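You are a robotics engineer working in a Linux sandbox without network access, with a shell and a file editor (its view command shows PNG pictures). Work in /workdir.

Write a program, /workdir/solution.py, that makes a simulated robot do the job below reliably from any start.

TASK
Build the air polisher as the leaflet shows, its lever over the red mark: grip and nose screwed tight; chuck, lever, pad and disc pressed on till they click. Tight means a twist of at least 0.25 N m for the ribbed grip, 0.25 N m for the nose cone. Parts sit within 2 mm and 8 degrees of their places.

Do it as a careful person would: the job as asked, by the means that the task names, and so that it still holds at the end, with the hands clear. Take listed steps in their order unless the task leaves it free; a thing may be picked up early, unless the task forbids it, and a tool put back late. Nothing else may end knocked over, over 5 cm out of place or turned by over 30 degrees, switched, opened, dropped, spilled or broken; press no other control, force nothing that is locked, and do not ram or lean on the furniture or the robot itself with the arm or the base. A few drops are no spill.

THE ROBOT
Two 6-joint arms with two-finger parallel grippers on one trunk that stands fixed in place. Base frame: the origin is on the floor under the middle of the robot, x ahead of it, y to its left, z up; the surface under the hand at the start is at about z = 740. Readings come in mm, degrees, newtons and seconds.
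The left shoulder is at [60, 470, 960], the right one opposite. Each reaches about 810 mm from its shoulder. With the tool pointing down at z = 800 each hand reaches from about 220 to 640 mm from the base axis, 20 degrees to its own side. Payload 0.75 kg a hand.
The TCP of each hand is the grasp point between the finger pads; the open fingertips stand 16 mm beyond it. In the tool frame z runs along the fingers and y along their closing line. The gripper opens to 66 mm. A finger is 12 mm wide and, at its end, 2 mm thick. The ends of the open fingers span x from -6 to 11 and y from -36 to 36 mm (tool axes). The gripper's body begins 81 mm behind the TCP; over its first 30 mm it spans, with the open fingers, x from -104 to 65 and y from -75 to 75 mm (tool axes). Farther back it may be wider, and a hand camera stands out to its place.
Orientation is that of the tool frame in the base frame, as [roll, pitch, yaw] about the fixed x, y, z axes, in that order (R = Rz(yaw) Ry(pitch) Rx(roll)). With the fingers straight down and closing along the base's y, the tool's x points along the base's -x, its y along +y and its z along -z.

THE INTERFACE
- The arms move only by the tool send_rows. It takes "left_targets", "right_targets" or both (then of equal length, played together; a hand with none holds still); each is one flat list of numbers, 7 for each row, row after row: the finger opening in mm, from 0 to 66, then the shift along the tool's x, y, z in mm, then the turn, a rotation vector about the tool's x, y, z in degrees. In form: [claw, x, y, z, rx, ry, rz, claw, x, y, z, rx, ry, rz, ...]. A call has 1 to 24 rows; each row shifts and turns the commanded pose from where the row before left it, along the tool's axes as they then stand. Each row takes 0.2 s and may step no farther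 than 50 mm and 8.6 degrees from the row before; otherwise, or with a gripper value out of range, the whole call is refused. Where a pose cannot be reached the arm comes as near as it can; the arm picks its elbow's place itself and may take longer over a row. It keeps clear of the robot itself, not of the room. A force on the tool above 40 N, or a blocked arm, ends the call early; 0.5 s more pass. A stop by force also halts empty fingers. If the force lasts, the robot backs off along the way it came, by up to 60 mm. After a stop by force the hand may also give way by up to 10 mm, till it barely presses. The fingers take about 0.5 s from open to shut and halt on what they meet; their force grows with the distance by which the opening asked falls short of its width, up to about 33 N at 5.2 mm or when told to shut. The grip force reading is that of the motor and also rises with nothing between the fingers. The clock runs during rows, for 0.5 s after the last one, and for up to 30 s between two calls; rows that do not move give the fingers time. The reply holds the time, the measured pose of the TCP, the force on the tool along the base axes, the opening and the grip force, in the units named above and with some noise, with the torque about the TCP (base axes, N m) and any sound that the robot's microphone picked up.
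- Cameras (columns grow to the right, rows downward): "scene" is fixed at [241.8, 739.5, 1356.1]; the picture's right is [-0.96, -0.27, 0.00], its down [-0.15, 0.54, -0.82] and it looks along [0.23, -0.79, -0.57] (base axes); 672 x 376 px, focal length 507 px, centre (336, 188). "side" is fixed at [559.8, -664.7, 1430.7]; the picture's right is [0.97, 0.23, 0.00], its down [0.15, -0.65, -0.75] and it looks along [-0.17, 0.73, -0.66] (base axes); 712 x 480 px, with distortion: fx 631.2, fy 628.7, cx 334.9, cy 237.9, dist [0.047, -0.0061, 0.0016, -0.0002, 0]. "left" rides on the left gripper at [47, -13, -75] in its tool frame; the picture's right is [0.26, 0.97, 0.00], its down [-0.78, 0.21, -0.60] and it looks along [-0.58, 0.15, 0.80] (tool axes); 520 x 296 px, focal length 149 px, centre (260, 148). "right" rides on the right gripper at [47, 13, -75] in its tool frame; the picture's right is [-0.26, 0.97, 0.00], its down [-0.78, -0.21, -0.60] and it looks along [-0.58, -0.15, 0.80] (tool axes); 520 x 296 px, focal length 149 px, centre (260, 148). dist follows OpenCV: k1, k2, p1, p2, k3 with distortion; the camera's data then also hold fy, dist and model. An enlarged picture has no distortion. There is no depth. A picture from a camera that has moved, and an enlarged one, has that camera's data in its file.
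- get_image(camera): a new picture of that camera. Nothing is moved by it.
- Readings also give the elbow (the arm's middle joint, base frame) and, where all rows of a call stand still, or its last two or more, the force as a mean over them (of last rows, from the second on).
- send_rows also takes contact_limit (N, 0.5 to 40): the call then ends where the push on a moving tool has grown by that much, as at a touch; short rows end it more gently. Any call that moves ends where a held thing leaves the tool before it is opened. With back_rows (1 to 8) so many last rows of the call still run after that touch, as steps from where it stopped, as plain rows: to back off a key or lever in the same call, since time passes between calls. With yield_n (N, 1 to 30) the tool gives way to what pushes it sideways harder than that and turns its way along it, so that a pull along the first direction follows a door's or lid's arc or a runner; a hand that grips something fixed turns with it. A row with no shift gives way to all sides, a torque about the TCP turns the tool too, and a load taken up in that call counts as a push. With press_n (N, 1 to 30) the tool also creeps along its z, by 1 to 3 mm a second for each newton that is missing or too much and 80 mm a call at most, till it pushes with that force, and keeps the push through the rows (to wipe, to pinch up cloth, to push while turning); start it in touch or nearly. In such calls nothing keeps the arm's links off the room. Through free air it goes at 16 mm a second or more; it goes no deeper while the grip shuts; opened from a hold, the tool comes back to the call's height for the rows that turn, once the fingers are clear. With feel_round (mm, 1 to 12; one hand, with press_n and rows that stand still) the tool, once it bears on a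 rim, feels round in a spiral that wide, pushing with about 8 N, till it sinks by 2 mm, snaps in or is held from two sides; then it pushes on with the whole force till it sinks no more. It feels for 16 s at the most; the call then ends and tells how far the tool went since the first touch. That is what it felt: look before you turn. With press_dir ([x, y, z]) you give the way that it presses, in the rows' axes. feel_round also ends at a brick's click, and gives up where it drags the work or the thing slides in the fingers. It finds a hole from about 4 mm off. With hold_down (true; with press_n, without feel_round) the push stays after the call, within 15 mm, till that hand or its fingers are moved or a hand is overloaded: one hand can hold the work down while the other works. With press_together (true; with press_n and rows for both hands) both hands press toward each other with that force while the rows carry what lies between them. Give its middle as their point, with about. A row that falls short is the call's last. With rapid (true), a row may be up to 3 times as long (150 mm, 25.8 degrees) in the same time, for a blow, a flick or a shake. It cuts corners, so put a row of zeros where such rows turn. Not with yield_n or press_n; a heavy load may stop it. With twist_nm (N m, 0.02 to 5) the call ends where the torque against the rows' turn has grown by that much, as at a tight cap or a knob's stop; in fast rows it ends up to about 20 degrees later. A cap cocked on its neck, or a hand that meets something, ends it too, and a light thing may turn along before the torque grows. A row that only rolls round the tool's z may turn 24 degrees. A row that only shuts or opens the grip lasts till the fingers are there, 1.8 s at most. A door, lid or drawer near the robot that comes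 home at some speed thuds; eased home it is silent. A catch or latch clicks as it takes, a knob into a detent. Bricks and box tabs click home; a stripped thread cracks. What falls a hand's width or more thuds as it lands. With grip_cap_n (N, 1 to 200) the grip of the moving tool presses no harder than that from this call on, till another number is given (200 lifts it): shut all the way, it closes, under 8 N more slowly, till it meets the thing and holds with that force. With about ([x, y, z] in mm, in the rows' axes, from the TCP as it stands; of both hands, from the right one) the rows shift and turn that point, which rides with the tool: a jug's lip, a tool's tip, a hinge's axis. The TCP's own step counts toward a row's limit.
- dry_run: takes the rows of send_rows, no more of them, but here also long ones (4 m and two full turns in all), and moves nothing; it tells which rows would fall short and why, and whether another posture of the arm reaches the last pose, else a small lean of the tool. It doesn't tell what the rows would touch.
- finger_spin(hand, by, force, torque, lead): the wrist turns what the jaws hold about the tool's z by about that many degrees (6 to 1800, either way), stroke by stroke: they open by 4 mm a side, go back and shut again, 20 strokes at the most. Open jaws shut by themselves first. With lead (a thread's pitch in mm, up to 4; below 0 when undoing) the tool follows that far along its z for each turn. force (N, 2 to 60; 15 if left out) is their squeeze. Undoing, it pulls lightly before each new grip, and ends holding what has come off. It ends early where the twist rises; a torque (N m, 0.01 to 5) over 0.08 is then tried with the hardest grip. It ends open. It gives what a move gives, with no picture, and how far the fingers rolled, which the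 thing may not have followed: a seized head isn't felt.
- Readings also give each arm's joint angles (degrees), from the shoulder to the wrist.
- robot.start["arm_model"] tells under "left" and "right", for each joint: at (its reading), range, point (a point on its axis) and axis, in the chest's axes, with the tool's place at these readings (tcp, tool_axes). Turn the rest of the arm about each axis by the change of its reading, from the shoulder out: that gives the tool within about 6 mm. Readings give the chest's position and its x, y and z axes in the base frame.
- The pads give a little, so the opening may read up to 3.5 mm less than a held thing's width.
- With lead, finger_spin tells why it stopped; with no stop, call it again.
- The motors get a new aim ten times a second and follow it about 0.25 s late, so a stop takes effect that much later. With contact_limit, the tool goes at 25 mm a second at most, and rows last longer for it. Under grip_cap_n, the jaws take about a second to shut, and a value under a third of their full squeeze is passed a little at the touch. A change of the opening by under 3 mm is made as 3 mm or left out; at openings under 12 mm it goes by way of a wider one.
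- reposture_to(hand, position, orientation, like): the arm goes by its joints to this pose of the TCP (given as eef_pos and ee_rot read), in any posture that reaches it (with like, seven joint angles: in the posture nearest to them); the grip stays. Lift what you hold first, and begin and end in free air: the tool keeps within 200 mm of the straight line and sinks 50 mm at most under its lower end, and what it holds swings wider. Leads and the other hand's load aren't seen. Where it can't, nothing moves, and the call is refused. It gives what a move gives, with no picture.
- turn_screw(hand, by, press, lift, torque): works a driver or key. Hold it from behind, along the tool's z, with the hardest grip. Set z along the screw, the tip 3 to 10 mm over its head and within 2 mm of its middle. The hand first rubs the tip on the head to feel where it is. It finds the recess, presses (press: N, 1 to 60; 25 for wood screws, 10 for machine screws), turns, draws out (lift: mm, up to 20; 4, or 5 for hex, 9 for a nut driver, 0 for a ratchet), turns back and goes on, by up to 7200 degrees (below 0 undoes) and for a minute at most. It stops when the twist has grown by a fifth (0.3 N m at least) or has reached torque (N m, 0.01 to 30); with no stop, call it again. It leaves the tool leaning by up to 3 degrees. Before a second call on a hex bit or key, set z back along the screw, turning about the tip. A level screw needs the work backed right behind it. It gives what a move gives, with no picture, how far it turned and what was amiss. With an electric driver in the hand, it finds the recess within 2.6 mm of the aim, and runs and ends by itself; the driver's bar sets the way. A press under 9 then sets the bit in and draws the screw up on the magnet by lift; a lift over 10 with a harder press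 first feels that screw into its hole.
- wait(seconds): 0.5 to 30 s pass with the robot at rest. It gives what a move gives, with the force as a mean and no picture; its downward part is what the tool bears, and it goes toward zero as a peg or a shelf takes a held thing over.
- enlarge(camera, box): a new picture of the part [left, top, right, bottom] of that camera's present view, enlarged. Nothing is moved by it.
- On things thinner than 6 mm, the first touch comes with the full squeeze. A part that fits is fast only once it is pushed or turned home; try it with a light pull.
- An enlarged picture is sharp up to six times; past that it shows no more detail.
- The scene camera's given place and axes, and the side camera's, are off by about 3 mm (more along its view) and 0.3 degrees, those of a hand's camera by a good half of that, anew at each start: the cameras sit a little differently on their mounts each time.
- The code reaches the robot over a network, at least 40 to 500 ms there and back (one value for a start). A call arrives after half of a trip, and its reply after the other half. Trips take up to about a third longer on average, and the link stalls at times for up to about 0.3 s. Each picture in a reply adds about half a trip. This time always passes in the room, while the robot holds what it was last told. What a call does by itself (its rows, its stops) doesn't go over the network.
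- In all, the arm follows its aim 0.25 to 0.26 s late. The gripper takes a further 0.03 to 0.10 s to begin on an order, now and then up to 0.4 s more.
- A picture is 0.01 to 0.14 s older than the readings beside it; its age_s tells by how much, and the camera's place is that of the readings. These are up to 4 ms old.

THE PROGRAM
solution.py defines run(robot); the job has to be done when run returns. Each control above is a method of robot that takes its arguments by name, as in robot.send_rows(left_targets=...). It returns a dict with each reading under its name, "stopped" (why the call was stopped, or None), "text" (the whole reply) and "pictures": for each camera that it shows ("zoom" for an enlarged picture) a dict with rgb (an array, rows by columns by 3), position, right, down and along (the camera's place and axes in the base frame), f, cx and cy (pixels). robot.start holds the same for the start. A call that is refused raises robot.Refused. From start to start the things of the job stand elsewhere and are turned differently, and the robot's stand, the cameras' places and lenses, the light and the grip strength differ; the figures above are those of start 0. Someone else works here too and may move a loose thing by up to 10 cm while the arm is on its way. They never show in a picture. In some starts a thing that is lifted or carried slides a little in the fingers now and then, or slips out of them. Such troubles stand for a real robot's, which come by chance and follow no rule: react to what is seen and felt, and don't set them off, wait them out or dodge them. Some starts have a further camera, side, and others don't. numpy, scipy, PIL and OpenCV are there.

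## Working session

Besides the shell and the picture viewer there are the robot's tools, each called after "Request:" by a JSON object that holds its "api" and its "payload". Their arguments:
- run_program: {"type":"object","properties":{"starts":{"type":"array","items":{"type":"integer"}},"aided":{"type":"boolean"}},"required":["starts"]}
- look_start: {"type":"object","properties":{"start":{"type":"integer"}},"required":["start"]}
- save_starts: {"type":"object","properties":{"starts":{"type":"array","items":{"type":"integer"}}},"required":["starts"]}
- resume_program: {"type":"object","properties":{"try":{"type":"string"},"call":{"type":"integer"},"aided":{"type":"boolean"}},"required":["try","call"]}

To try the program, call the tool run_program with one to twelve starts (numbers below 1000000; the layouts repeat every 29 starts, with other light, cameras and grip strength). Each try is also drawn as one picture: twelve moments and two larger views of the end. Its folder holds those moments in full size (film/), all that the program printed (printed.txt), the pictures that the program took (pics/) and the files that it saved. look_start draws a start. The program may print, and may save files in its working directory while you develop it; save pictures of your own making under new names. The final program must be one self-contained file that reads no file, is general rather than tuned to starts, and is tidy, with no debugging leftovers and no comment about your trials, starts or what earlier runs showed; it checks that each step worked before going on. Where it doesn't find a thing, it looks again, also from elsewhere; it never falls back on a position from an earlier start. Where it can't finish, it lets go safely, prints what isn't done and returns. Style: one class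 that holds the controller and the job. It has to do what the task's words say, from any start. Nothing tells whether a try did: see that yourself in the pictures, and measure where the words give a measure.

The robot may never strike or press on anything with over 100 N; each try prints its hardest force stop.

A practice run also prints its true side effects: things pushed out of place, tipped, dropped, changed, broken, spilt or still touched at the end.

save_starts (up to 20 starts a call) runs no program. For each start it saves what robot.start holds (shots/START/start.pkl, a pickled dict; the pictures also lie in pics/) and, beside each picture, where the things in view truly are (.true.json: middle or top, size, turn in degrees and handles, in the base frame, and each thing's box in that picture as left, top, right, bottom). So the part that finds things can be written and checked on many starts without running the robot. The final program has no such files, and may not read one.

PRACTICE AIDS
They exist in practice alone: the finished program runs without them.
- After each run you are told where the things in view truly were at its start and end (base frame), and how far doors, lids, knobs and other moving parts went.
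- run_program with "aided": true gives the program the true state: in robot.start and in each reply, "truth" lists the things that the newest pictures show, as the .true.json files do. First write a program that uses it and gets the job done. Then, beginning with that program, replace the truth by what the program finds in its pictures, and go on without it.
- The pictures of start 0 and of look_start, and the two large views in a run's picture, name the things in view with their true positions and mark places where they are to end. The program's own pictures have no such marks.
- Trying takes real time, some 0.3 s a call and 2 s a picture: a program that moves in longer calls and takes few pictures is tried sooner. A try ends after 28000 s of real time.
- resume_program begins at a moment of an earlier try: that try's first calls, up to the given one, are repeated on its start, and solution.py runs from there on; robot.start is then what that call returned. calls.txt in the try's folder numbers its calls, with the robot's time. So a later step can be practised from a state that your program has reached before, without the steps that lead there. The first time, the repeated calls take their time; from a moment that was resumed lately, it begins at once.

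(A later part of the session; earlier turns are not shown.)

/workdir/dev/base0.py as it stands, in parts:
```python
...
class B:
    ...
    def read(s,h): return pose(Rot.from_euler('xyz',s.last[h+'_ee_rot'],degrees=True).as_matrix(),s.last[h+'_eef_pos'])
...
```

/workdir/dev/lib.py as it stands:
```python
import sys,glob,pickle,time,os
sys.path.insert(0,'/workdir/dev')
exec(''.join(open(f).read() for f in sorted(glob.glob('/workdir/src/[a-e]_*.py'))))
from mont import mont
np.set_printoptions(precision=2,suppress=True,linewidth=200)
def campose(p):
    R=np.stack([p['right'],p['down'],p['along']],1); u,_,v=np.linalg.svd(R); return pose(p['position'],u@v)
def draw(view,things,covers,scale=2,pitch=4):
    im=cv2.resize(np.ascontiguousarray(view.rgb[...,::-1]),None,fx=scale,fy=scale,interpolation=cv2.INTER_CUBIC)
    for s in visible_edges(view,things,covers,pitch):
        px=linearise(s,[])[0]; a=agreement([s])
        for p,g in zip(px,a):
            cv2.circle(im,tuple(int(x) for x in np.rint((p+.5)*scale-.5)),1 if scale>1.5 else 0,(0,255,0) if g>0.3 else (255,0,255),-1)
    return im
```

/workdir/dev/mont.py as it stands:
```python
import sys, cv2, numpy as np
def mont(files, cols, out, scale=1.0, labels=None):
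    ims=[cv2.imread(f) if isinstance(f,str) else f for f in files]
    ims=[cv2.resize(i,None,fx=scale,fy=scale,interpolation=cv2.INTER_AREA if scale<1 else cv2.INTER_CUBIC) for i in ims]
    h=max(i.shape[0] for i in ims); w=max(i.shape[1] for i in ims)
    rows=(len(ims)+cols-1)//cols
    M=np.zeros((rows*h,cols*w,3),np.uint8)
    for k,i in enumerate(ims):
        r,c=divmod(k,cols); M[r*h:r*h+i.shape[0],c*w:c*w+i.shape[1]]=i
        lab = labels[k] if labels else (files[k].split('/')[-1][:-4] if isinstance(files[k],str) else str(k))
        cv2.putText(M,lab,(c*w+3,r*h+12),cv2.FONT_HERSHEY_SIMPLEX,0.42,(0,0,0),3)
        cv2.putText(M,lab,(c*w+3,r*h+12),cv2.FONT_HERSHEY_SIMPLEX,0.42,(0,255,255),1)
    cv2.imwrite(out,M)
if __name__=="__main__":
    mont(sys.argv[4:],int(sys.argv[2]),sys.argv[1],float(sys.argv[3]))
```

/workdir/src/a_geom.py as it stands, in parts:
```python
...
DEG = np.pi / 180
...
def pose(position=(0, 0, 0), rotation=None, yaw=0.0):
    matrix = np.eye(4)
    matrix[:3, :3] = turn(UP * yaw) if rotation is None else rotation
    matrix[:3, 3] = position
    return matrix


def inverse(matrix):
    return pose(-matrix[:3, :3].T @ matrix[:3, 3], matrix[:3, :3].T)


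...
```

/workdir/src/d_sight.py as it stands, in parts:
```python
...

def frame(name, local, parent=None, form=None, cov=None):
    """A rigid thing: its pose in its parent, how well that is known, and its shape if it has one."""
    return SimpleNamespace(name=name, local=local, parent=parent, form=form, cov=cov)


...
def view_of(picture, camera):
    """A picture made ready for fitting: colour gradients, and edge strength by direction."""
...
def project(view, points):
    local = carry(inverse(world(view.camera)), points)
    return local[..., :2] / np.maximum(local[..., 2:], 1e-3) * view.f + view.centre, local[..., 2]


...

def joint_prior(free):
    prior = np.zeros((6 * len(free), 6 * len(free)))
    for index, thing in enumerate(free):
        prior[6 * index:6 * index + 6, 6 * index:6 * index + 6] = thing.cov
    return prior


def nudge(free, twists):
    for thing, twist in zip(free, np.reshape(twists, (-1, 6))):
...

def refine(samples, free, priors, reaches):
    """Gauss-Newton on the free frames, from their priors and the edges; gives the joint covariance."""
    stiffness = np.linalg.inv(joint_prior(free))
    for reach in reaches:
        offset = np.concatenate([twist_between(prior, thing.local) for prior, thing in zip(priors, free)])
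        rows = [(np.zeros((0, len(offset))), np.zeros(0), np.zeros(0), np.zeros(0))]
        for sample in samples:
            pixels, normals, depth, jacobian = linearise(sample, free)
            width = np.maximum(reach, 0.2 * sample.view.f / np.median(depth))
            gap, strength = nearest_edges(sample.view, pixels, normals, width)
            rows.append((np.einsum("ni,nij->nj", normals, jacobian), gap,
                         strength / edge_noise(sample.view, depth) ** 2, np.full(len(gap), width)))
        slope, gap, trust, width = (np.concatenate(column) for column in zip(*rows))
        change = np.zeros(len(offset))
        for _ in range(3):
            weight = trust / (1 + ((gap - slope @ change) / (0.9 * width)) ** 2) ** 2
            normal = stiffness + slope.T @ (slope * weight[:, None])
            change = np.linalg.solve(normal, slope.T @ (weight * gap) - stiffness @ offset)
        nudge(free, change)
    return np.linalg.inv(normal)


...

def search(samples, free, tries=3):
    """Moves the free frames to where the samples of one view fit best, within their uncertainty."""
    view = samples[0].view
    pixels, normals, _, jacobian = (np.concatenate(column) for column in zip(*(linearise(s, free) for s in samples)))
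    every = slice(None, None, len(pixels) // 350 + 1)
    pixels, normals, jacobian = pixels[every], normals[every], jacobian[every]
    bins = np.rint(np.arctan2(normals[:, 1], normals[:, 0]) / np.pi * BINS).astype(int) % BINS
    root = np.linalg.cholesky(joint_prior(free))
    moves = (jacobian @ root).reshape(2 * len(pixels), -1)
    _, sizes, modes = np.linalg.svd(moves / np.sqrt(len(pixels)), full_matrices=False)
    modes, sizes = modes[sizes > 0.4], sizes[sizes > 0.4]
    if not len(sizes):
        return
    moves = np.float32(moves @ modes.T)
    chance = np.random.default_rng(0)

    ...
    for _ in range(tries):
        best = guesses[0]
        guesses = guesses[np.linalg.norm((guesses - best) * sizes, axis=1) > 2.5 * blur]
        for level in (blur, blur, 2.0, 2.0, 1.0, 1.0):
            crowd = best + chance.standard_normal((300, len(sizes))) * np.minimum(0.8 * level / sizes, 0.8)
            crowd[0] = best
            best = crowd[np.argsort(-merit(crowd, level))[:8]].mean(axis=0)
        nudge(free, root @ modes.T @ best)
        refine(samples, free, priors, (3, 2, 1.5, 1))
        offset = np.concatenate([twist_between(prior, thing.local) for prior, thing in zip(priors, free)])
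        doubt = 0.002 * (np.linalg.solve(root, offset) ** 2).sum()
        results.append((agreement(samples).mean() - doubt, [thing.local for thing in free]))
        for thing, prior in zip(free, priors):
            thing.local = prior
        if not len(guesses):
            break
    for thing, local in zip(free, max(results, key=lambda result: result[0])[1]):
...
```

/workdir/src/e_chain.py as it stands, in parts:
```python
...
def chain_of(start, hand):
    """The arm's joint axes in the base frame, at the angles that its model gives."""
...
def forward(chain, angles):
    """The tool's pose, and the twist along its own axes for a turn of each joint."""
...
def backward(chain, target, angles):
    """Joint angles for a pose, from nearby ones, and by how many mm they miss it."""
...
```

Request:
{"api": "run_program", "payload": {"starts": [0,1]}}

```text
start 0: the program ran to its end; ended at 86 s after 72 calls; force stops 0; side effects: none; picture: runs/008_start0/film.png
truly, at the start (base frame, mm): tail head middle [341.0, -118.0, 771.0], turned -94.0 degrees; exhaust ring middle [328.0, -257.0, 760.0], turned -94.0 degrees; locating pin middle [533.0, 113.0, 779.0], turned -92.0 degrees; ball bearing middle [381.0, 175.0, 762.0], turned -92.0 degrees; end plate middle [385.0, 249.0, 760.0], turned -92.0 degrees; ball bearing middle [434.0, 174.0, 762.0], turned -92.0 degrees; end plate middle [459.0, 247.0, 760.0], turned -92.0 degrees; motor cylinder middle [535.0, 245.0, 776.0], turned -92.0 degrees; rotor middle [530.0, 171.0, 796.0], turned -92.0 degrees; vane middle [379.0, 117.0, 765.0], turned -92.0 degrees; vane middle [415.0, 116.0, 765.0], turned -92.0 degrees; vane middle [451.0, 115.0, 765.0], turned -92.0 degrees; vane middle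 [487.0, 114.0, 765.0], turned -92.0 degrees; shaft spacer middle [480.0, 172.0, 764.0], turned -92.0 degrees; ribbed grip middle [480.0, -263.0, 794.0], turned -94.0 degrees; nose cone middle [422.0, -163.0, 771.0], turned -94.0 degrees
truly, at the end (base frame, mm): tail head middle [341.0, -118.0, 771.0], turned -94.0 degrees; exhaust ring middle [328.0, -257.0, 760.0], turned -94.0 degrees; locating pin middle [533.0, 113.0, 779.0], turned -92.0 degrees; ball bearing middle [381.0, 175.0, 762.0], turned -92.0 degrees; end plate middle [385.0, 249.0, 760.0], turned -92.0 degrees; ball bearing middle [434.0, 174.0, 762.0], turned -92.0 degrees; end plate middle [459.0, 247.0, 760.0], turned -92.0 degrees; motor cylinder middle [535.0, 245.0, 776.0], turned -92.0 degrees; rotor middle [530.0, 171.0, 796.0], turned -92.0 degrees; vane middle [379.0, 117.0, 765.0], turned -92.0 degrees; vane middle [415.0, 116.0, 765.0], turned -92.0 degrees; vane middle [451.0, 115.0, 765.0], turned -92.0 degrees; vane middle [487.0, 114.0, 765.0], turned -92.0 degrees; shaft spacer middle [480.0, 172.0, 764.0], turned -92.0 degrees; ribbed grip middle [480.0, -263.0, 794.0], turned -94.0 degrees; nose cone middle [428.0, -193.0, 771.0], turned -91.0 degrees

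start 1: the program ran to its end; ended at 88 s after 72 calls; force stops 0; side effects: none; picture: runs/008_start1/film.png
truly, at the start (base frame, mm): tail head middle [423.0, -149.0, 771.0], turned -81.0 degrees; exhaust ring middle [440.0, -288.0, 760.0], turned -81.0 degrees; locating pin middle [528.0, 123.0, 779.0], turned -81.0 degrees; ball bearing middle [367.0, 156.0, 762.0], turned -81.0 degrees; end plate middle [358.0, 230.0, 760.0], turned -81.0 degrees; ball bearing middle [421.0, 165.0, 762.0], turned -81.0 degrees; end plate middle [431.0, 241.0, 760.0], turned -81.0 degrees; motor cylinder middle [506.0, 253.0, 776.0], turned -81.0 degrees; rotor middle [516.0, 179.0, 796.0], turned -81.0 degrees; vane middle [376.0, 99.0, 765.0], turned -81.0 degrees; vane middle [412.0, 105.0, 765.0], turned -81.0 degrees; vane middle [447.0, 110.0, 765.0], turned -81.0 degrees; vane middle [483.0, 116.0, 765.0], turned -81.0 degrees; shaft spacer middle [466.0, 172.0, 764.0], turned -81.0 degrees; ribbed grip middle [589.0, -260.0, 794.0], turned -81.0 degrees; nose cone middle [511.0, -175.0, 771.0], turned -81.0 degrees
truly, at the end (base frame, mm): tail head middle [423.0, -149.0, 771.0], turned -81.0 degrees; exhaust ring middle [440.0, -288.0, 760.0], turned -81.0 degrees; locating pin middle [528.0, 123.0, 779.0], turned -81.0 degrees; ball bearing middle [367.0, 156.0, 762.0], turned -81.0 degrees; end plate middle [358.0, 230.0, 760.0], turned -81.0 degrees; ball bearing middle [421.0, 165.0, 762.0], turned -81.0 degrees; end plate middle [431.0, 241.0, 760.0], turned -81.0 degrees; motor cylinder middle [506.0, 253.0, 776.0], turned -81.0 degrees; rotor middle [516.0, 179.0, 796.0], turned -81.0 degrees; vane middle [376.0, 99.0,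 765.0], turned -81.0 degrees; vane middle [412.0, 105.0, 765.0], turned -81.0 degrees; vane middle [447.0, 110.0, 765.0], turned -81.0 degrees; vane middle [483.0, 116.0, 765.0], turned -81.0 degrees; shaft spacer middle [466.0, 172.0, 764.0], turned -81.0 degrees; ribbed grip middle [589.0, -260.0, 794.0], turned -81.0 degrees; nose cone middle [511.0, -175.0, 771.0], turned -81.0 degrees
```

```bash
cd /workdir/dev; python -c "import matplotlib; print(matplotlib.__version__)"; cat > fr.py <<'EOF'
from lib import *
def rd(r,h): return pose(r[h+'_eef_pos'],Rotation.from_euler('xyz',r[h+'_ee_rot'],degrees=True).as_matrix())
d=sys.argv[1]; h=sys.argv[2]
m,log=pickle.load(open(d+'/log.pkl','rb'))
ch=chain_of({'arm_model':m,'chest position':[0,0,960],'chest axes':np.eye(3)},h)
g=log[0][1][h]
for tag,q,r in log:
    T=rd(r,h); qr=backward(ch,T,g)[0]; J=forward(ch,qr)[1]
    w=np.r_[T[:3,:3].T@r[h+'_wrist_force'],T[:3,:3].T@r[h+'_moment']*1000]
    print('%-6s'%tag,'%5.1f'%r['time'],'%5.2f'%((q[h]-g)[0]/DEG),'q',(qr-g)/DEG,'lag',(q[h]-qr)/DEG,'tau',(J.T@w/1000))
print(log[-1][2]['text'])
EOF
python fr.py ../runs/008_start0 left
```

```text
go       4.7  0.00 q [-0.1  -0.65 -0.43 -0.44  0.48  0.62] lag [ 0.1   0.65  0.43  0.44 -0.48 -0.62] tau [ 0.02 -1.97 -1.72  0.03 -0.49  0.04]
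wait     6.2  0.00 q [-0.06 -0.66 -0.27 -0.47  0.33  0.51] lag [ 0.06  0.66  0.27  0.47 -0.33 -0.51] tau [-0.51 -1.24 -1.27 -0.13 -0.41 -0.01]
wait     7.8  0.00 q [-0.03 -0.65 -0.22 -0.49  0.37  0.55] lag [ 0.03  0.65  0.22  0.49 -0.37 -0.55] tau [-0.02 -1.12 -0.71  0.   -0.11  0.01]
wait     9.4  0.00 q [-0.03 -0.65 -0.13 -0.5   0.28  0.56] lag [ 0.03  0.65  0.13  0.5  -0.28 -0.56] tau [-0.46 -0.76 -0.29 -0.1   0.06  0.  ]
stair   10.1  0.00 q [-0.03 -0.62 -0.1  -0.5   0.22  0.56] lag [ 0.03  0.62  0.1   0.5  -0.22 -0.56] tau [ 0.21 -0.98 -0.64  0.05 -0.12 -0.  ]
stair   10.9  0.08 q [-0.03 -0.56 -0.14 -0.33  0.29  0.59] lag [ 0.1   0.63  0.24  0.58 -0.04 -0.34] tau [ 0.1  -1.2  -0.77 -0.01 -0.22 -0.02]
stair   11.8  0.15 q [ 0.03 -0.52 -0.1   0.4   0.32  0.48] lag [0.12 0.67 0.3  0.1  0.18 0.02] tau [ 0.   -0.69 -0.8  -0.05 -0.37 -0.04]
stair   12.6  0.22 q [ 0.08 -0.45  0.02  0.71  0.52  0.62] lag [0.14 0.68 0.28 0.04 0.23 0.13] tau [-0.1  -0.8  -0.97 -0.02 -0.51  0.  ]
stair   13.4  0.30 q [ 0.16 -0.37  0.1   0.75  0.94  1.1 ] lag [ 0.14  0.67  0.3   0.25  0.06 -0.1 ] tau [ 0.07 -0.34 -0.22 -0.02 -0.14 -0.04]
stair   14.2  0.38 q [ 0.26 -0.22  0.07  1.03  1.32  1.32] lag [ 0.11  0.6   0.43  0.22 -0.07 -0.07] tau [ 0.23 -0.98 -0.44 -0.01 -0.09 -0.06]
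stair   15.0  0.45 q [ 0.31 -0.09  0.21  1.53  1.63  1.16] lag [ 0.14  0.54  0.39 -0.03 -0.13  0.34] tau [ 0.64 -1.43 -0.53  0.11 -0.08 -0.02]
stair   15.7  0.52 q [ 0.48 -0.05  0.41  1.46  1.76  1.91] lag [ 0.05  0.57  0.29  0.29 -0.01 -0.16] tau [ 0.03 -1.55 -1.41 -0.02 -0.41 -0.02]
stair   16.9  0.60 q [0.61 0.04 0.52 1.59 2.02 2.46] lag [-0.01  0.56  0.28  0.41 -0.02 -0.46] tau [ 0.59 -1.07 -0.93  0.11 -0.33 -0.04]
stair   17.7  0.52 q [0.59 0.04 0.56 1.91 2.01 1.66] lag [-0.06  0.48  0.14 -0.16 -0.26  0.09] tau [-0.07  0.14  1.4  -0.07  0.75 -0.04]
stair   18.6  0.45 q [0.51 0.04 0.58 1.68 1.81 1.49] lag [-0.06  0.41  0.02 -0.18 -0.31  0.01] tau [ 0.07 -0.5   0.6   0.01  0.56 -0.02]
stair   19.4  0.38 q [0.51 0.08 0.53 1.07 1.74 1.54] lag [-0.13  0.29 -0.03  0.18 -0.49 -0.29] tau [ 0.31 -0.06  1.37  0.1   0.89  0.  ]
stair   20.2  0.30 q [0.35 0.04 0.6  1.26 1.42 1.14] lag [-0.05  0.26 -0.2  -0.26 -0.42 -0.14] tau [0.22 0.21 0.98 0.06 0.64 0.02]
stair   21.0  0.22 q [0.34 0.09 0.52 0.98 1.16 0.91] lag [-0.11  0.13 -0.22 -0.23 -0.41 -0.16] tau [0.37 0.46 1.34 0.13 0.83 0.05]
stair   21.7  0.15 q [0.22 0.09 0.47 0.7  0.93 0.33] lag [-0.07  0.06 -0.27 -0.2  -0.43  0.17] tau [0.25 0.62 1.64 0.09 0.98 0.03]
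stair   22.5  0.08 q [0.14 0.09 0.3  0.32 0.31 0.3 ] lag [-0.07 -0.01 -0.2  -0.07 -0.06 -0.05] tau [-0.13 -0.34 -0.34  0.03 -0.04  0.04]
stair   23.3  0.00 q [ 0.12  0.11  0.25  0.15  0.24 -0.11] lag [-0.12 -0.11 -0.25 -0.15 -0.24  0.11] tau [0.08 0.62 1.24 0.09 0.72 0.05]
stair   24.1 -0.08 q [ 0.11  0.08  0.02 -0.45  0.2  -0.05] lag [-0.19 -0.15 -0.12  0.2  -0.45 -0.2 ] tau [-0.06  0.52  1.53  0.    0.81  0.01]
stair   24.8 -0.15 q [ 0.    0.09 -0.06 -0.53 -0.33 -0.08] lag [-0.15 -0.24 -0.14  0.03 -0.17 -0.42] tau [-0.02  0.1   0.16  0.03  0.16  0.03]
stair   25.6 -0.22 q [-0.09  0.14 -0.19 -0.53 -0.27 -0.59] lag [-0.14 -0.37 -0.11 -0.22 -0.48 -0.16] tau [0.03 1.11 1.77 0.08 0.83 0.06]
stair   26.6 -0.30 q [-0.22  0.13 -0.2  -0.83 -0.76 -1.05] lag [-0.08 -0.43 -0.2  -0.17 -0.24  0.05] tau [0.69 0.55 0.86 0.18 0.51 0.03]
stair   27.3 -0.38 q [-0.28  0.12 -0.21 -0.94 -0.85 -1.18] lag [-0.09 -0.49 -0.29 -0.31 -0.4  -0.07] tau [-0.39  1.03  1.89 -0.05  0.99  0.03]
stair   28.1 -0.45 q [-0.32  0.11 -0.28 -1.86 -1.   -1.04] lag [-0.13 -0.56 -0.32  0.36 -0.5  -0.46] tau [-0.03  1.13  1.53  0.    0.8  -0.01]
stair   29.1 -0.52 q [-0.42  0.11 -0.37 -1.97 -1.65 -1.59] lag [-0.11 -0.64 -0.33  0.22 -0.1  -0.16] tau [-0.3   1.07  1.24 -0.02  0.55  0.02]
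stair   29.9 -0.60 q [-0.47  0.14 -0.75 -2.06 -1.51 -1.72] lag [-0.13 -0.74 -0.05  0.06 -0.49 -0.28] tau [0.49 0.88 1.13 0.14 0.51 0.03]
stair   30.6 -0.52 q [-0.48  0.1  -0.72 -1.86 -1.61 -1.89] lag [-0.05 -0.63  0.02  0.11 -0.14  0.14] tau [-0.29 -0.13 -0.61 -0.09 -0.24 -0.02]
stair   31.4 -0.45 q [-0.44  0.11 -0.79 -1.95 -1.21 -1.3 ] lag [-0.01 -0.56  0.19  0.45 -0.29 -0.2 ] tau [-0.28  0.86  1.18 -0.1   0.46 -0.05]
stair   32.1 -0.38 q [-0.5   0.09 -0.77 -1.37 -1.19 -1.49] lag [ 0.12 -0.46  0.27  0.12 -0.06  0.24] tau [-0.35  0.38 -0.14 -0.08 -0.2  -0.01]
stair   32.9 -0.30 q [-0.3   0.06 -0.7  -1.69 -1.1  -0.46] lag [ 0.   -0.36  0.3   0.69  0.1  -0.54] tau [ 0.09 -0.03 -0.31  0.02 -0.28 -0.  ]
stair   33.7 -0.22 q [-0.31  0.04 -0.65 -1.26 -0.82 -0.41] lag [ 0.08 -0.27  0.35  0.51  0.07 -0.34] tau [-0.38 -0.32 -0.69 -0.1  -0.42 -0.02]
stair   34.6 -0.15 q [-0.3   0.02 -0.62 -0.57 -0.71 -0.46] lag [ 0.15 -0.17  0.42  0.07  0.21 -0.04] tau [ 0.13 -0.88 -1.41  0.   -0.73 -0.02]
stair   35.3 -0.08 q [-0.17  0.02 -0.6  -0.54 -0.13 -0.39] lag [ 0.09 -0.1   0.5   0.29 -0.12  0.14] tau [-0.07 -0.64 -0.92 -0.02 -0.51  0.01]
stair   36.1  0.00 q [ 0.01  0.07 -0.56 -0.62 -0.01  0.43] lag [-0.01 -0.07  0.56  0.62  0.01 -0.43] tau [-0.14 -0.5  -0.94 -0.07 -0.56 -0.05]
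stair   37.1  0.08 q [-0.04  0.07 -0.15  0.21  0.28  0.13] lag [ 0.12  0.01  0.25  0.04 -0.03  0.12] tau [-0.07 -0.48 -1.   -0.06 -0.47 -0.04]
stair   37.9  0.15 q [ 0.08  0.06 -0.05  0.19  0.7   0.18] lag [ 0.07  0.09  0.25  0.31 -0.2   0.32] tau [-0.23 -0.46  0.03 -0.14  0.06 -0.07]
stair   38.9  0.22 q [0.11 0.07 0.02 0.35 0.71 0.59] lag [0.12 0.16 0.28 0.4  0.04 0.16] tau [-0.21 -1.12 -1.46 -0.07 -0.57 -0.02]
stair   39.6  0.30 q [0.19 0.06 0.19 0.91 0.62 1.  ] lag [0.11 0.24 0.21 0.09 0.38 0.  ] tau [-0.22 -0.09 -0.26 -0.14 -0.21 -0.08]
stair   40.4  0.38 q [0.32 0.08 0.23 0.91 0.75 1.55] lag [ 0.05  0.3   0.27  0.34  0.5  -0.3 ] tau [ 0.   -0.33 -0.25  0.02 -0.14  0.01]
stair   41.2  0.45 q [0.42 0.11 0.16 1.23 1.87 1.77] lag [ 0.03  0.34  0.44  0.27 -0.37 -0.27] tau [-0.18  0.49  1.32 -0.05  0.61  0.02]
stair   42.1  0.52 q [0.43 0.08 0.25 1.48 1.8  1.67] lag [ 0.09  0.44  0.45  0.27 -0.05  0.08] tau [-0.28 -0.81 -0.55 -0.05 -0.21  0.01]
stair   42.9  0.60 q [0.46 0.12 0.44 1.85 1.84 1.94] lag [0.14 0.48 0.36 0.15 0.16 0.06] tau [-0.01 -0.71 -0.99 -0.04 -0.46 -0.05]
wait    44.4  0.60 q [0.5  0.13 0.56 1.84 1.81 1.98] lag [0.1  0.47 0.24 0.16 0.19 0.02] tau [ 0.04 -0.92 -0.89 -0.02 -0.35 -0.01]
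wait    46.0  0.60 q [0.53 0.15 0.63 1.82 1.83 2.03] lag [ 0.07  0.45  0.17  0.18  0.17 -0.03] tau [ 0.1  -0.97 -0.78 -0.01 -0.25 -0.03]
wait    47.6  0.60 q [0.55 0.18 0.62 1.81 1.9  2.06] lag [ 0.05  0.42  0.18  0.19  0.1  -0.06] tau [-0.48 -0.77 -0.29 -0.14 -0.04 -0.05]
wait    49.1  0.60 q [0.56 0.17 0.7  1.81 1.83 2.07] lag [ 0.04  0.43  0.1   0.19  0.17 -0.07] tau [-0.24 -0.38  0.21 -0.07  0.18 -0.01]
wait    50.7  0.60 q [0.57 0.21 0.66 1.8  1.92 2.09] lag [ 0.03  0.39  0.14  0.2   0.08 -0.09] tau [-0.46 -0.35 -0.14 -0.11 -0.04 -0.01]
wait    52.2  0.60 q [0.58 0.25 0.66 1.79 1.89 2.1 ] lag [ 0.02  0.35  0.14  0.21  0.11 -0.1 ] tau [-0.4  -0.29  0.16 -0.13  0.13 -0.02]
jump    53.2 -0.60 q [-0.44  0.27 -0.41 -1.97 -1.57 -1.62] lag [-0.16 -0.87 -0.39 -0.03 -0.43 -0.38] tau [-0.22  1.08  1.46  0.08  0.74  0.09]
wait    54.3 -0.60 q [-0.49  0.28 -0.49 -1.82 -1.6  -1.87] lag [-0.11 -0.88 -0.31 -0.18 -0.4  -0.13] tau [0.31 0.91 1.04 0.09 0.52 0.02]
wait    55.3 -0.60 q [-0.5   0.25 -0.51 -1.98 -1.66 -1.74] lag [-0.1  -0.85 -0.29 -0.02 -0.34 -0.26] tau [0.41 0.44 0.8  0.08 0.5  0.01]
jump    56.6  0.60 q [0.45 0.24 0.36 1.86 1.7  1.92] lag [0.15 0.36 0.44 0.14 0.3  0.08] tau [-0.28 -0.47 -0.67 -0.11 -0.41 -0.05]
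wait    57.7  0.60 q [0.45 0.26 0.37 1.94 1.77 1.76] lag [0.15 0.34 0.43 0.06 0.23 0.24] tau [-0.12 -0.76 -0.79 -0.06 -0.4  -0.02]
wait    58.7  0.60 q [0.46 0.23 0.45 1.94 1.82 1.78] lag [0.14 0.37 0.35 0.06 0.18 0.22] tau [ 0.21 -0.82 -0.97  0.02 -0.47 -0.02]
jump    59.7 -0.60 q [-0.49  0.29 -0.11 -1.93 -1.99 -1.68] lag [-0.11 -0.89 -0.69 -0.07 -0.01 -0.32] tau [0.36 1.2  1.45 0.13 0.71 0.05]
wait    60.8 -0.60 q [-0.48  0.23 -0.17 -2.01 -2.08 -1.68] lag [-0.12 -0.83 -0.63  0.01  0.08 -0.32] tau [0.08 1.18 1.44 0.08 0.71 0.05]
wait    61.8 -0.60 q [-0.49  0.22 -0.21 -1.99 -2.12 -1.7 ] lag [-0.11 -0.82 -0.59 -0.01  0.12 -0.3 ] tau [0.36 0.48 0.77 0.1  0.46 0.03]
jump    62.8  0.60 q [0.51 0.17 0.59 1.63 1.55 1.97] lag [0.09 0.43 0.21 0.37 0.45 0.03] tau [ 0.05 -0.36 -0.52 -0.05 -0.32 -0.03]
wait    63.9  0.60 q [0.54 0.22 0.68 1.55 1.61 2.16] lag [ 0.06  0.38  0.12  0.45  0.39 -0.16] tau [-0.39 -0.18 -0.47 -0.14 -0.31 -0.04]
wait    64.9  0.60 q [0.55 0.25 0.66 1.55 1.7  2.17] lag [ 0.05  0.35  0.14  0.45  0.3  -0.17] tau [ 0.7  -0.76 -0.71  0.12 -0.32 -0.01]
jump    65.9  1.20 q [1.13 0.57 1.05 3.3  3.7  4.28] lag [ 0.07  0.63  0.55  0.7   0.3  -0.28] tau [-0.11 -1.51 -1.55 -0.05 -0.7  -0.03]
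dither  69.4  0.00 q [ 0.01  0.59 -0.05  0.08  0.16  0.2 ] lag [-0.01 -0.59  0.05 -0.08 -0.16 -0.2 ] tau [ 0.38  0.46 -0.24  0.06 -0.15  0.  ]
wait    72.0  0.00 q [-0.01  0.58 -0.06  0.1   0.08  0.18] lag [ 0.01 -0.58  0.06 -0.1  -0.08 -0.18] tau [0.13 0.05 0.11 0.01 0.11 0.  ]
jump    73.0 -1.20 q [-1.18  0.6  -1.31 -3.74 -3.48 -3.85] lag [-0.02 -1.8  -0.29 -0.26 -0.52 -0.15] tau [0.08 1.81 1.16 0.1  0.42 0.05]
dither  76.7  0.00 q [-0.07  0.49 -0.17 -0.21  0.08 -0.14] lag [ 0.07 -0.49  0.17  0.21 -0.08  0.14] tau [-0.27 -0.25 -0.82 -0.03 -0.33  0.  ]
wait    79.2  0.00 q [-0.05  0.46 -0.12 -0.23  0.06 -0.12] lag [ 0.05 -0.46  0.12  0.23 -0.06  0.12] tau [ 0.15 -0.01 -0.61  0.06 -0.29  0.03]
jump    80.2  1.20 q [0.94 0.48 1.21 3.98 3.64 3.47] lag [0.26 0.72 0.39 0.02 0.36 0.53] tau [ 0.54 -1.26 -0.79  0.08 -0.26 -0.04]
dither  83.8  0.00 q [-0.02  0.5  -0.05 -0.16  0.25  0.11] lag [ 0.02 -0.5   0.05  0.16 -0.25 -0.11] tau [0.06 0.92 0.91 0.05 0.35 0.02]
wait    86.3  0.00 q [-0.02  0.48 -0.06 -0.16  0.18  0.11] lag [ 0.02 -0.48  0.06  0.16 -0.18 -0.11] tau [ 0.07  0.75  0.54 -0.01  0.21 -0.03]
time: 86.3
left_eef_pos: [469.7, 91.1, 895.4]
left_ee_rot: [179.9, 29.4, 137.0]
left_wrist_force: [-0.1, 0.0, -1.2]
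left_mean force: [-0.45, 0.68, -0.57]
left_moment: [0.06, 0.05, -0.03]
left_grip_width: 66.0
left_gripper_force: 0.2
left_joint angles: [42.8, 27.2, 0.0, 88.6, 0.1, 34.9, -0.3]
left_elbow: [200.1, 341.0, 1200.0]
right_eef_pos: [468.6, -130.7, 845.3]
right_ee_rot: [179.6, 29.4, -140.3]
right_wrist_force: [2.5, 1.3, -1.5]
right_mean force: [2.18, 1.21, -0.41]
right_moment: [-0.06, 0.14, 0.01]
right_grip_width: 66.0
right_gripper_force: 0.0
right_joint angles: [39.5, 27.7, 0.0, 98.8, 1.3, 24.2, -1.4]
right_elbow: [208.0, -347.9, 1198.0]
chest position: [0.1, -0.2, 960.0]
chest axes: [[1.0, 0.0, 0.0], [0.0, 1.0, 0.0], [0.0, 0.0, 1.0]]Traceback (most recent call last):
  File "<string>", line 1, in <module>
    import matplotlib; print(matplotlib.__version__)
    ^^^^^^^^^^^^^^^^^
ModuleNotFoundError: No module named 'matplotlib'
```

```bash
cd /workdir/dev; cat fing.py | head -40; cat mont.py; python - <<'EOF'
from lib import *
st,log=pickle.load(open('../runs/006_start0/log.pkl','rb'))
ims=[]
L=[(i,e) for i,e in enumerate(log) if e[0]!='move' and e[3].startswith('fingers')]
for i,e in L[:32]:
    if e[1]=='left' and e[3] in('fingers66','fingers20'): ims.append(e[2]['rgb'][...,::-1])
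for i,e in L[32:]:
    if e[1] in('right',) and e[0]=='zoom' and e[3] in('fingers66','fingers20'): ims.append(e[2]['rgb'][...,::-1])
ims=[cv2.resize(np.uint8(255*(i/255.)**.6),None,fx=1.8,fy=1.8,interpolation=cv2.INTER_CUBIC) for i in ims]
cv2.imwrite('m1.png',np.vstack([np.hstack(ims[k:k+2]) for k in (0,2,4)]))
EOF
```

```text
from lib import *
from scipy.optimize import least_squares
st,log=pickle.load(open('../runs/006_start0/log.pkl','rb'))
def rd(r,h): return pose(r[h+'_eef_pos'],Rotation.from_euler('xyz',r[h+'_ee_rot'],degrees=True).as_matrix())
M=inverse(rd(st,'left'))@campose(st['pictures']['left']); print(M)
Z=[l[2] for l in log if l[0]=='zoom' and l[1]=='left' and l[3].startswith('fing')][4:]
Fu=st['pictures']['left']
V={'z66':(Z[0],66,0,1),'z40':(Z[1],39.8,1,1),'z20':(Z[2],20,0,2),'z0':(Z[3],0,1,2),'f66':(Fu,66,0,0),'f40':(Fu,39.8,1,0)}
O=dict(A=[('z66',-1,212,628),('z66',1,724,759),('z40',-1,1259,655),('z40',1,1570,735),('z20',-1,405,1209),('z20',1,562,1251),('z0',1,1423,1230)],
B=[('z66',-1,210,705),('z66',1,693,822),('z40',-1,1249,727),('z40',1,1542,800),('z20',1,535,1318)],
apex=[('z66',-1,149,741),('z66',1,752,879),('z40',-1,1211,768),('z40',1,1587,854),('z20',-1,363,1323),('z20',1,569,1369)],
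K=[('z40',-1,1052,805),('z20',1,775,1482),('z0',1,1548,1447),('z20',-1,289,1374)],
W1=[('f66',-1,242,426),('f66',1,609,463),('f40',-1,1246,433),('f40',1,1495,459)],
H1=[('f66',-1,130,376),('f66',1,733,450),('f40',1,1599,441),('f40',-1,1195,391)],
bot=[('f66',-1,236,451),('f66',1,603,484),('f40',1,1490,480),('f40',-1,1243,457)],
kn=[('f66',-1,126,290),('f66',1,770,370),('f40',1,1633,360),('f40',-1,1200,315)],
kno=[('f66',1,864,395),('f40',1,1738,378),('f40',-1,992,272)],
kntop=[('f66',1,780,318),('f40',1,1660,310),('f40',-1,1090,187),('f66',-1,30,158)],
)
names=list(O)
def res(x):
    r=[]; C=M@step_of([0,x[-1],0,0,0,0]); C=shifted(M,(0,x[-1],0))
    for i,n in enumerate(names):
        for v,s,u,w in O[n]:
            p,op,c,rr=V[v]; P=np.array([x[3*i],s*(x[3*i+1]+op/2),x[3*i+2]]); q=carry(inverse(C),P)
            r+=list((q[:2]/q[2]*p['f']+(p['cx'],p['cy'])-((u-936*c+.5)/1.8,(w-533*rr+.5)/1.8))*(1 if i<3 else .3))
    return r
s=least_squares(res,[0,0,-10]*len(names)+[0.]); print(np.std(s.fun))
for i,n in enumerate(names): print(n,s.x[3*i:3*i+3])
print(s.x[-1])
import sys, cv2, numpy as np
def mont(files, cols, out, scale=1.0, labels=None):
    ims=[cv2.imread(f) if isinstance(f,str) else f for f in files]
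    ims=[cv2.resize(i,None,fx=scale,fy=scale,interpolation=cv2.INTER_AREA if scale<1 else cv2.INTER_CUBIC) for i in ims]
    h=max(i.shape[0] for i in ims); w=max(i.shape[1] for i in ims)
    rows=(len(ims)+cols-1)//cols
    M=np.zeros((rows*h,cols*w,3),np.uint8)
    for k,i in enumerate(ims):
        r,c=divmod(k,cols); M[r*h:r*h+i.shape[0],c*w:c*w+i.shape[1]]=i
        lab = labels[k] if labels else (files[k].split('/')[-1][:-4] if isinstance(files[k],str) else str(k))
        cv2.putText(M,lab,(c*w+3,r*h+12),cv2.FONT_HERSHEY_SIMPLEX,0.42,(0,0,0),3)
        cv2.putText(M,lab,(c*w+3,r*h+12),cv2.FONT_HERSHEY_SIMPLEX,0.42,(0,255,255),1)
    cv2.imwrite(out,M)
if __name__=="__main__":
    mont(sys.argv[4:],int(sys.argv[2]),sys.argv[1],float(sys.argv[3]))
```

View /workdir/dev/m1.png

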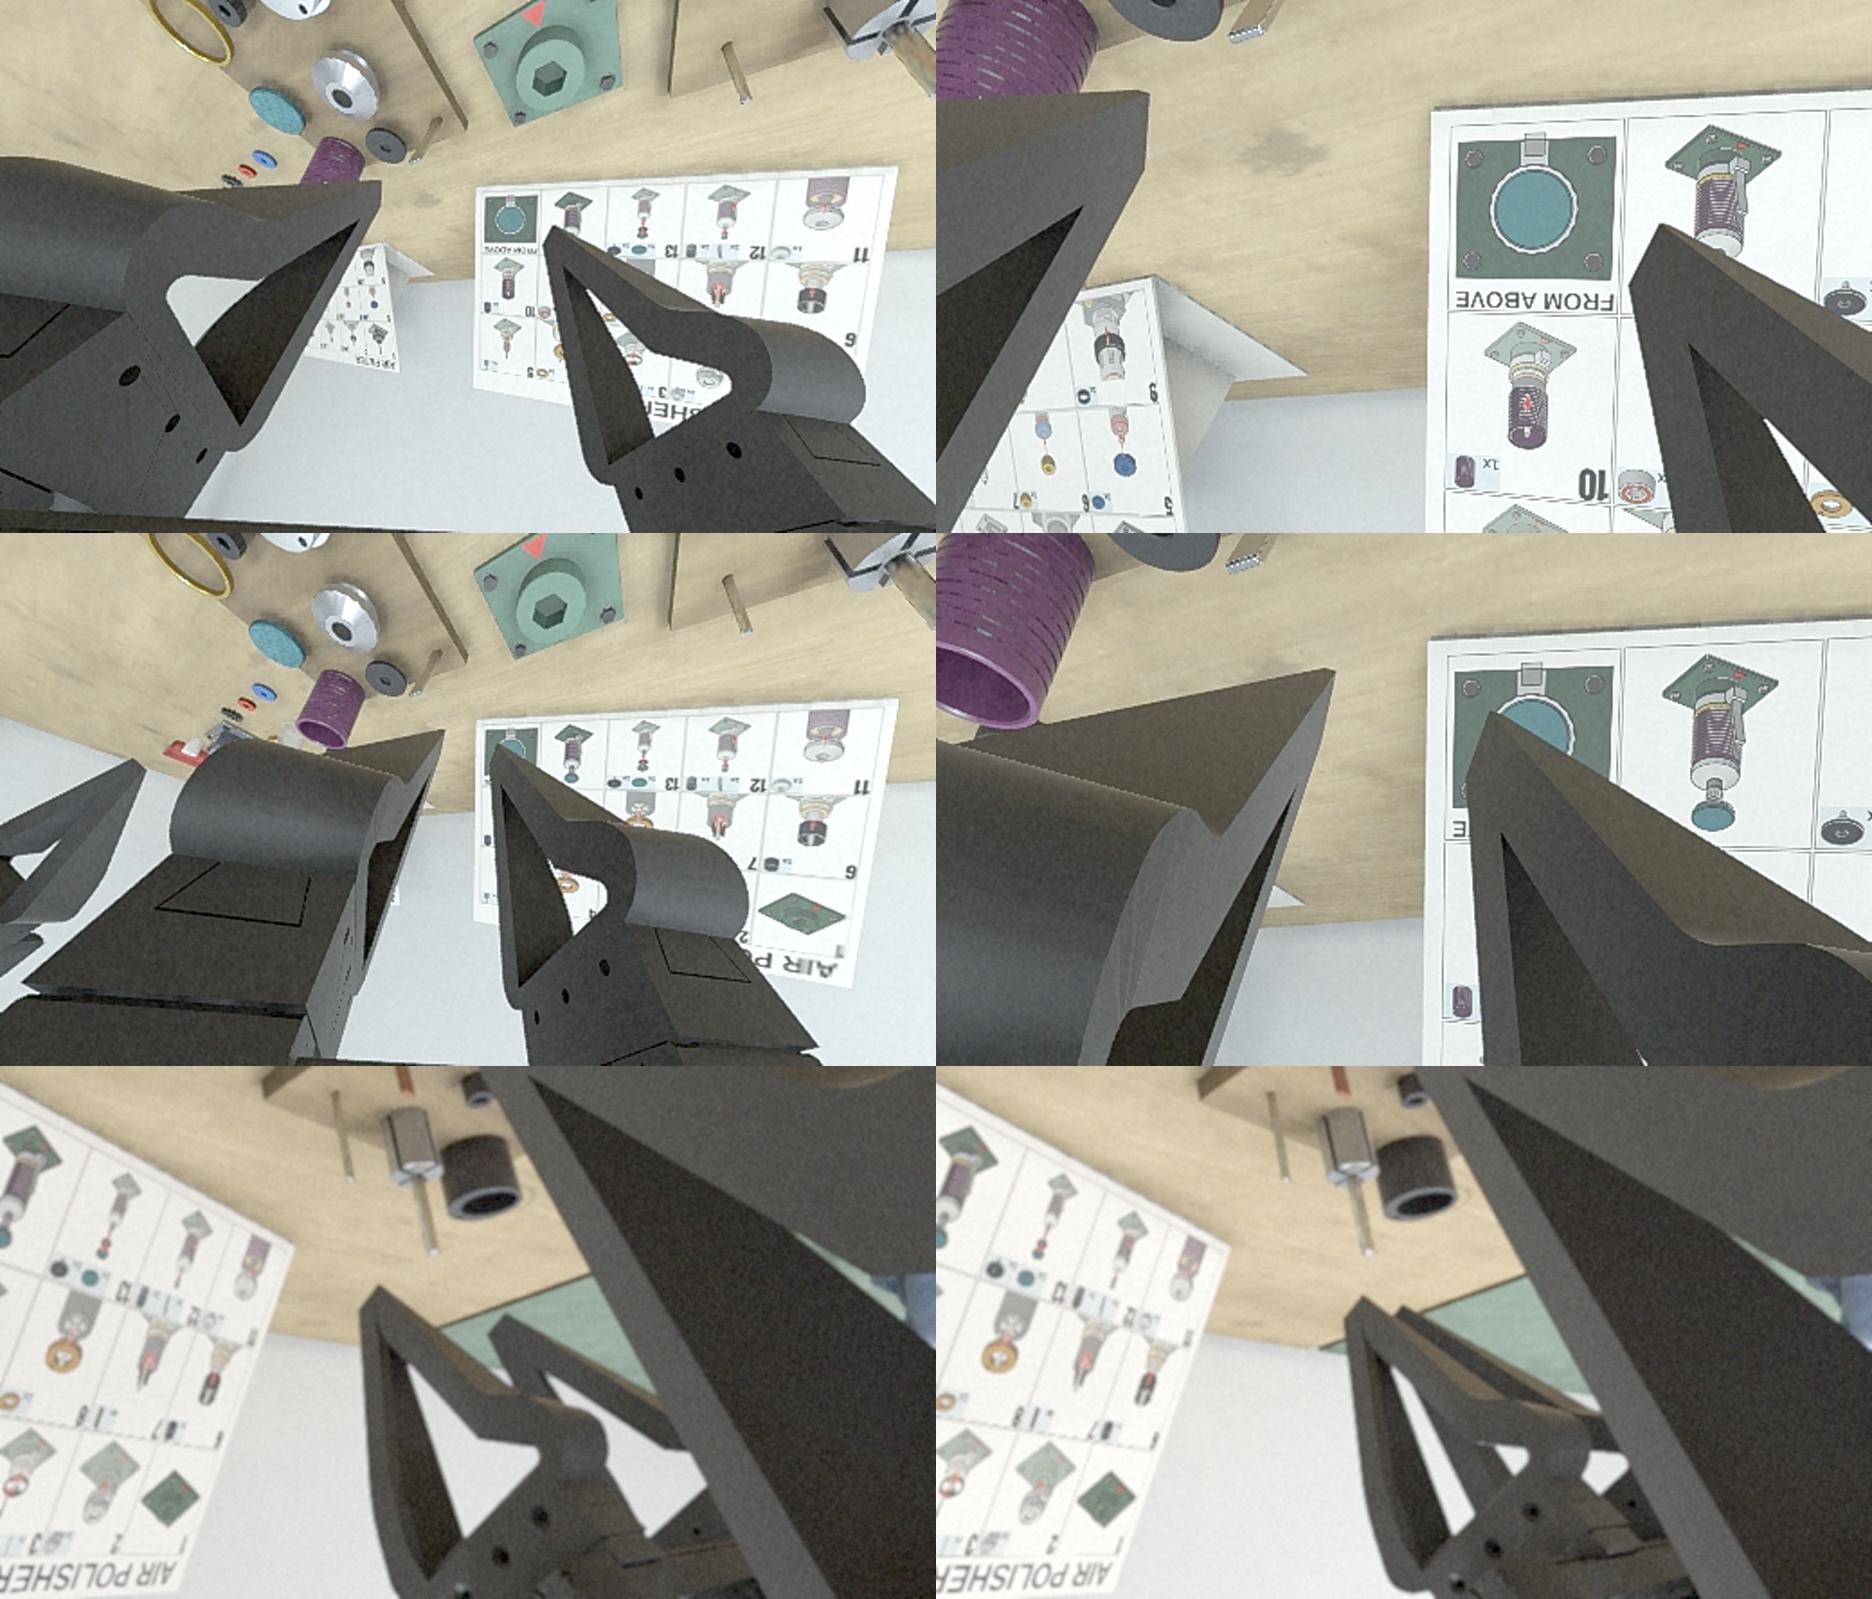

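```bash
cd /workdir; python - <<'EOF'
s=open('src/d_sight.py').read()
s=s.replace('''def frame(name, local, parent=None, form=None, cov=None):
    """A rigid thing: its pose in its parent, how well that is known, and its shape if it has one."""
    return SimpleNamespace(name=name, local=local, parent=parent, form=form, cov=cov)''','''def frame(name, local, parent=None, form=None):
    """A rigid thing: its pose in its parent, and its shape if it has one."""
    return SimpleNamespace(name=name, local=local, parent=parent, form=form)''')
s=s.replace('''def joint_prior(free):
    prior = np.zeros((6 * len(free), 6 * len(free)))
    for index, thing in enumerate(free):
        prior[6 * index:6 * index + 6, 6 * index:6 * index + 6] = thing.cov
    return prior


''','')
s=s.replace("def refine(samples, free, priors, reaches):","def refine(samples, free, priors, cov, reaches):").replace("np.linalg.inv(joint_prior(free))","np.linalg.inv(cov)")
s=s.replace("def search(samples, free, tries=3):","def search(samples, free, cov, tries=3):").replace("np.linalg.cholesky(joint_prior(free))","np.linalg.cholesky(cov)").replace("refine(samples, free, priors, (3, 2, 1.5, 1))","refine(samples, free, priors, cov, (3, 2, 1.5, 1))")
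open('src/d_sight.py','w').write(s)
EOF
cd dev; cat > fing2.py <<'EOF'
from lib import *
from scipy.optimize import least_squares
st,log=pickle.load(open('../runs/006_start0/log.pkl','rb'))
def rd(r,h): return pose(r[h+'_eef_pos'],Rotation.from_euler('xyz',r[h+'_ee_rot'],degrees=True).as_matrix())
M=inverse(rd(st,'left'))@campose(st['pictures']['left'])
pics=[(l[2],float(l[3][7:])) for l in log if l[0]!='move' and l[1]=='left' and l[3].startswith('fing')]
pics=[(p,{40:39.8}.get(w,w)) for p,w in pics]
cam=frame('c',M); V=[(view_of(p,cam),w) for p,w in pics]
# lines: start, end, (sides, openings) where they show
L={'tip':[(8.4,.3,18.3),(-1.7,.1,18.3)],'up':[(8.4,.3,18.3),(19.6,5.5,-37)],'low':[(-1.7,.1,18.3),(-22,7.4,-56)],'win':[(1.7,2,1),(-18,7.5,-53)],'out':[(8.6,2,18.3),(16,24,-37)]}
def use(n,s,w):
    if n=='up': return s==1 and False
    if n=='out': return True
    if n=='win': return w>30 or s==1
    return w>10
X=np.array([L[n] for n in L],float)
def pts(X,i,s,w,t):
    P=X[i,0]+np.outer(t,X[i,1]-X[i,0]); return P*(1,s,1)+(0,s*w/2,0)
def show(X):
    ims=[]
    for v,w in V[8:]:
        im=cv2.resize(np.uint8(255*(v.rgb[...,::-1]/255.)**.6),None,fx=1.8,fy=1.8,interpolation=cv2.INTER_CUBIC)
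        for i,n in enumerate(L):
            for s in(-1,1):
                for p in project(v,pts(X,i,s,w,np.linspace(0,1,25)))[0]: cv2.circle(im,tuple(int(x) for x in np.rint((p+.5)*1.8-.5)),1,(0,255,0) if use(n,s,w) else (0,0,255),-1)
        ims.append(im)
    cv2.imwrite('m1.png',np.vstack([np.hstack(ims[k:k+2]) for k in (0,2,4)]))
show(X)
EOF
python fing2.py
```

```text
(no output)
```

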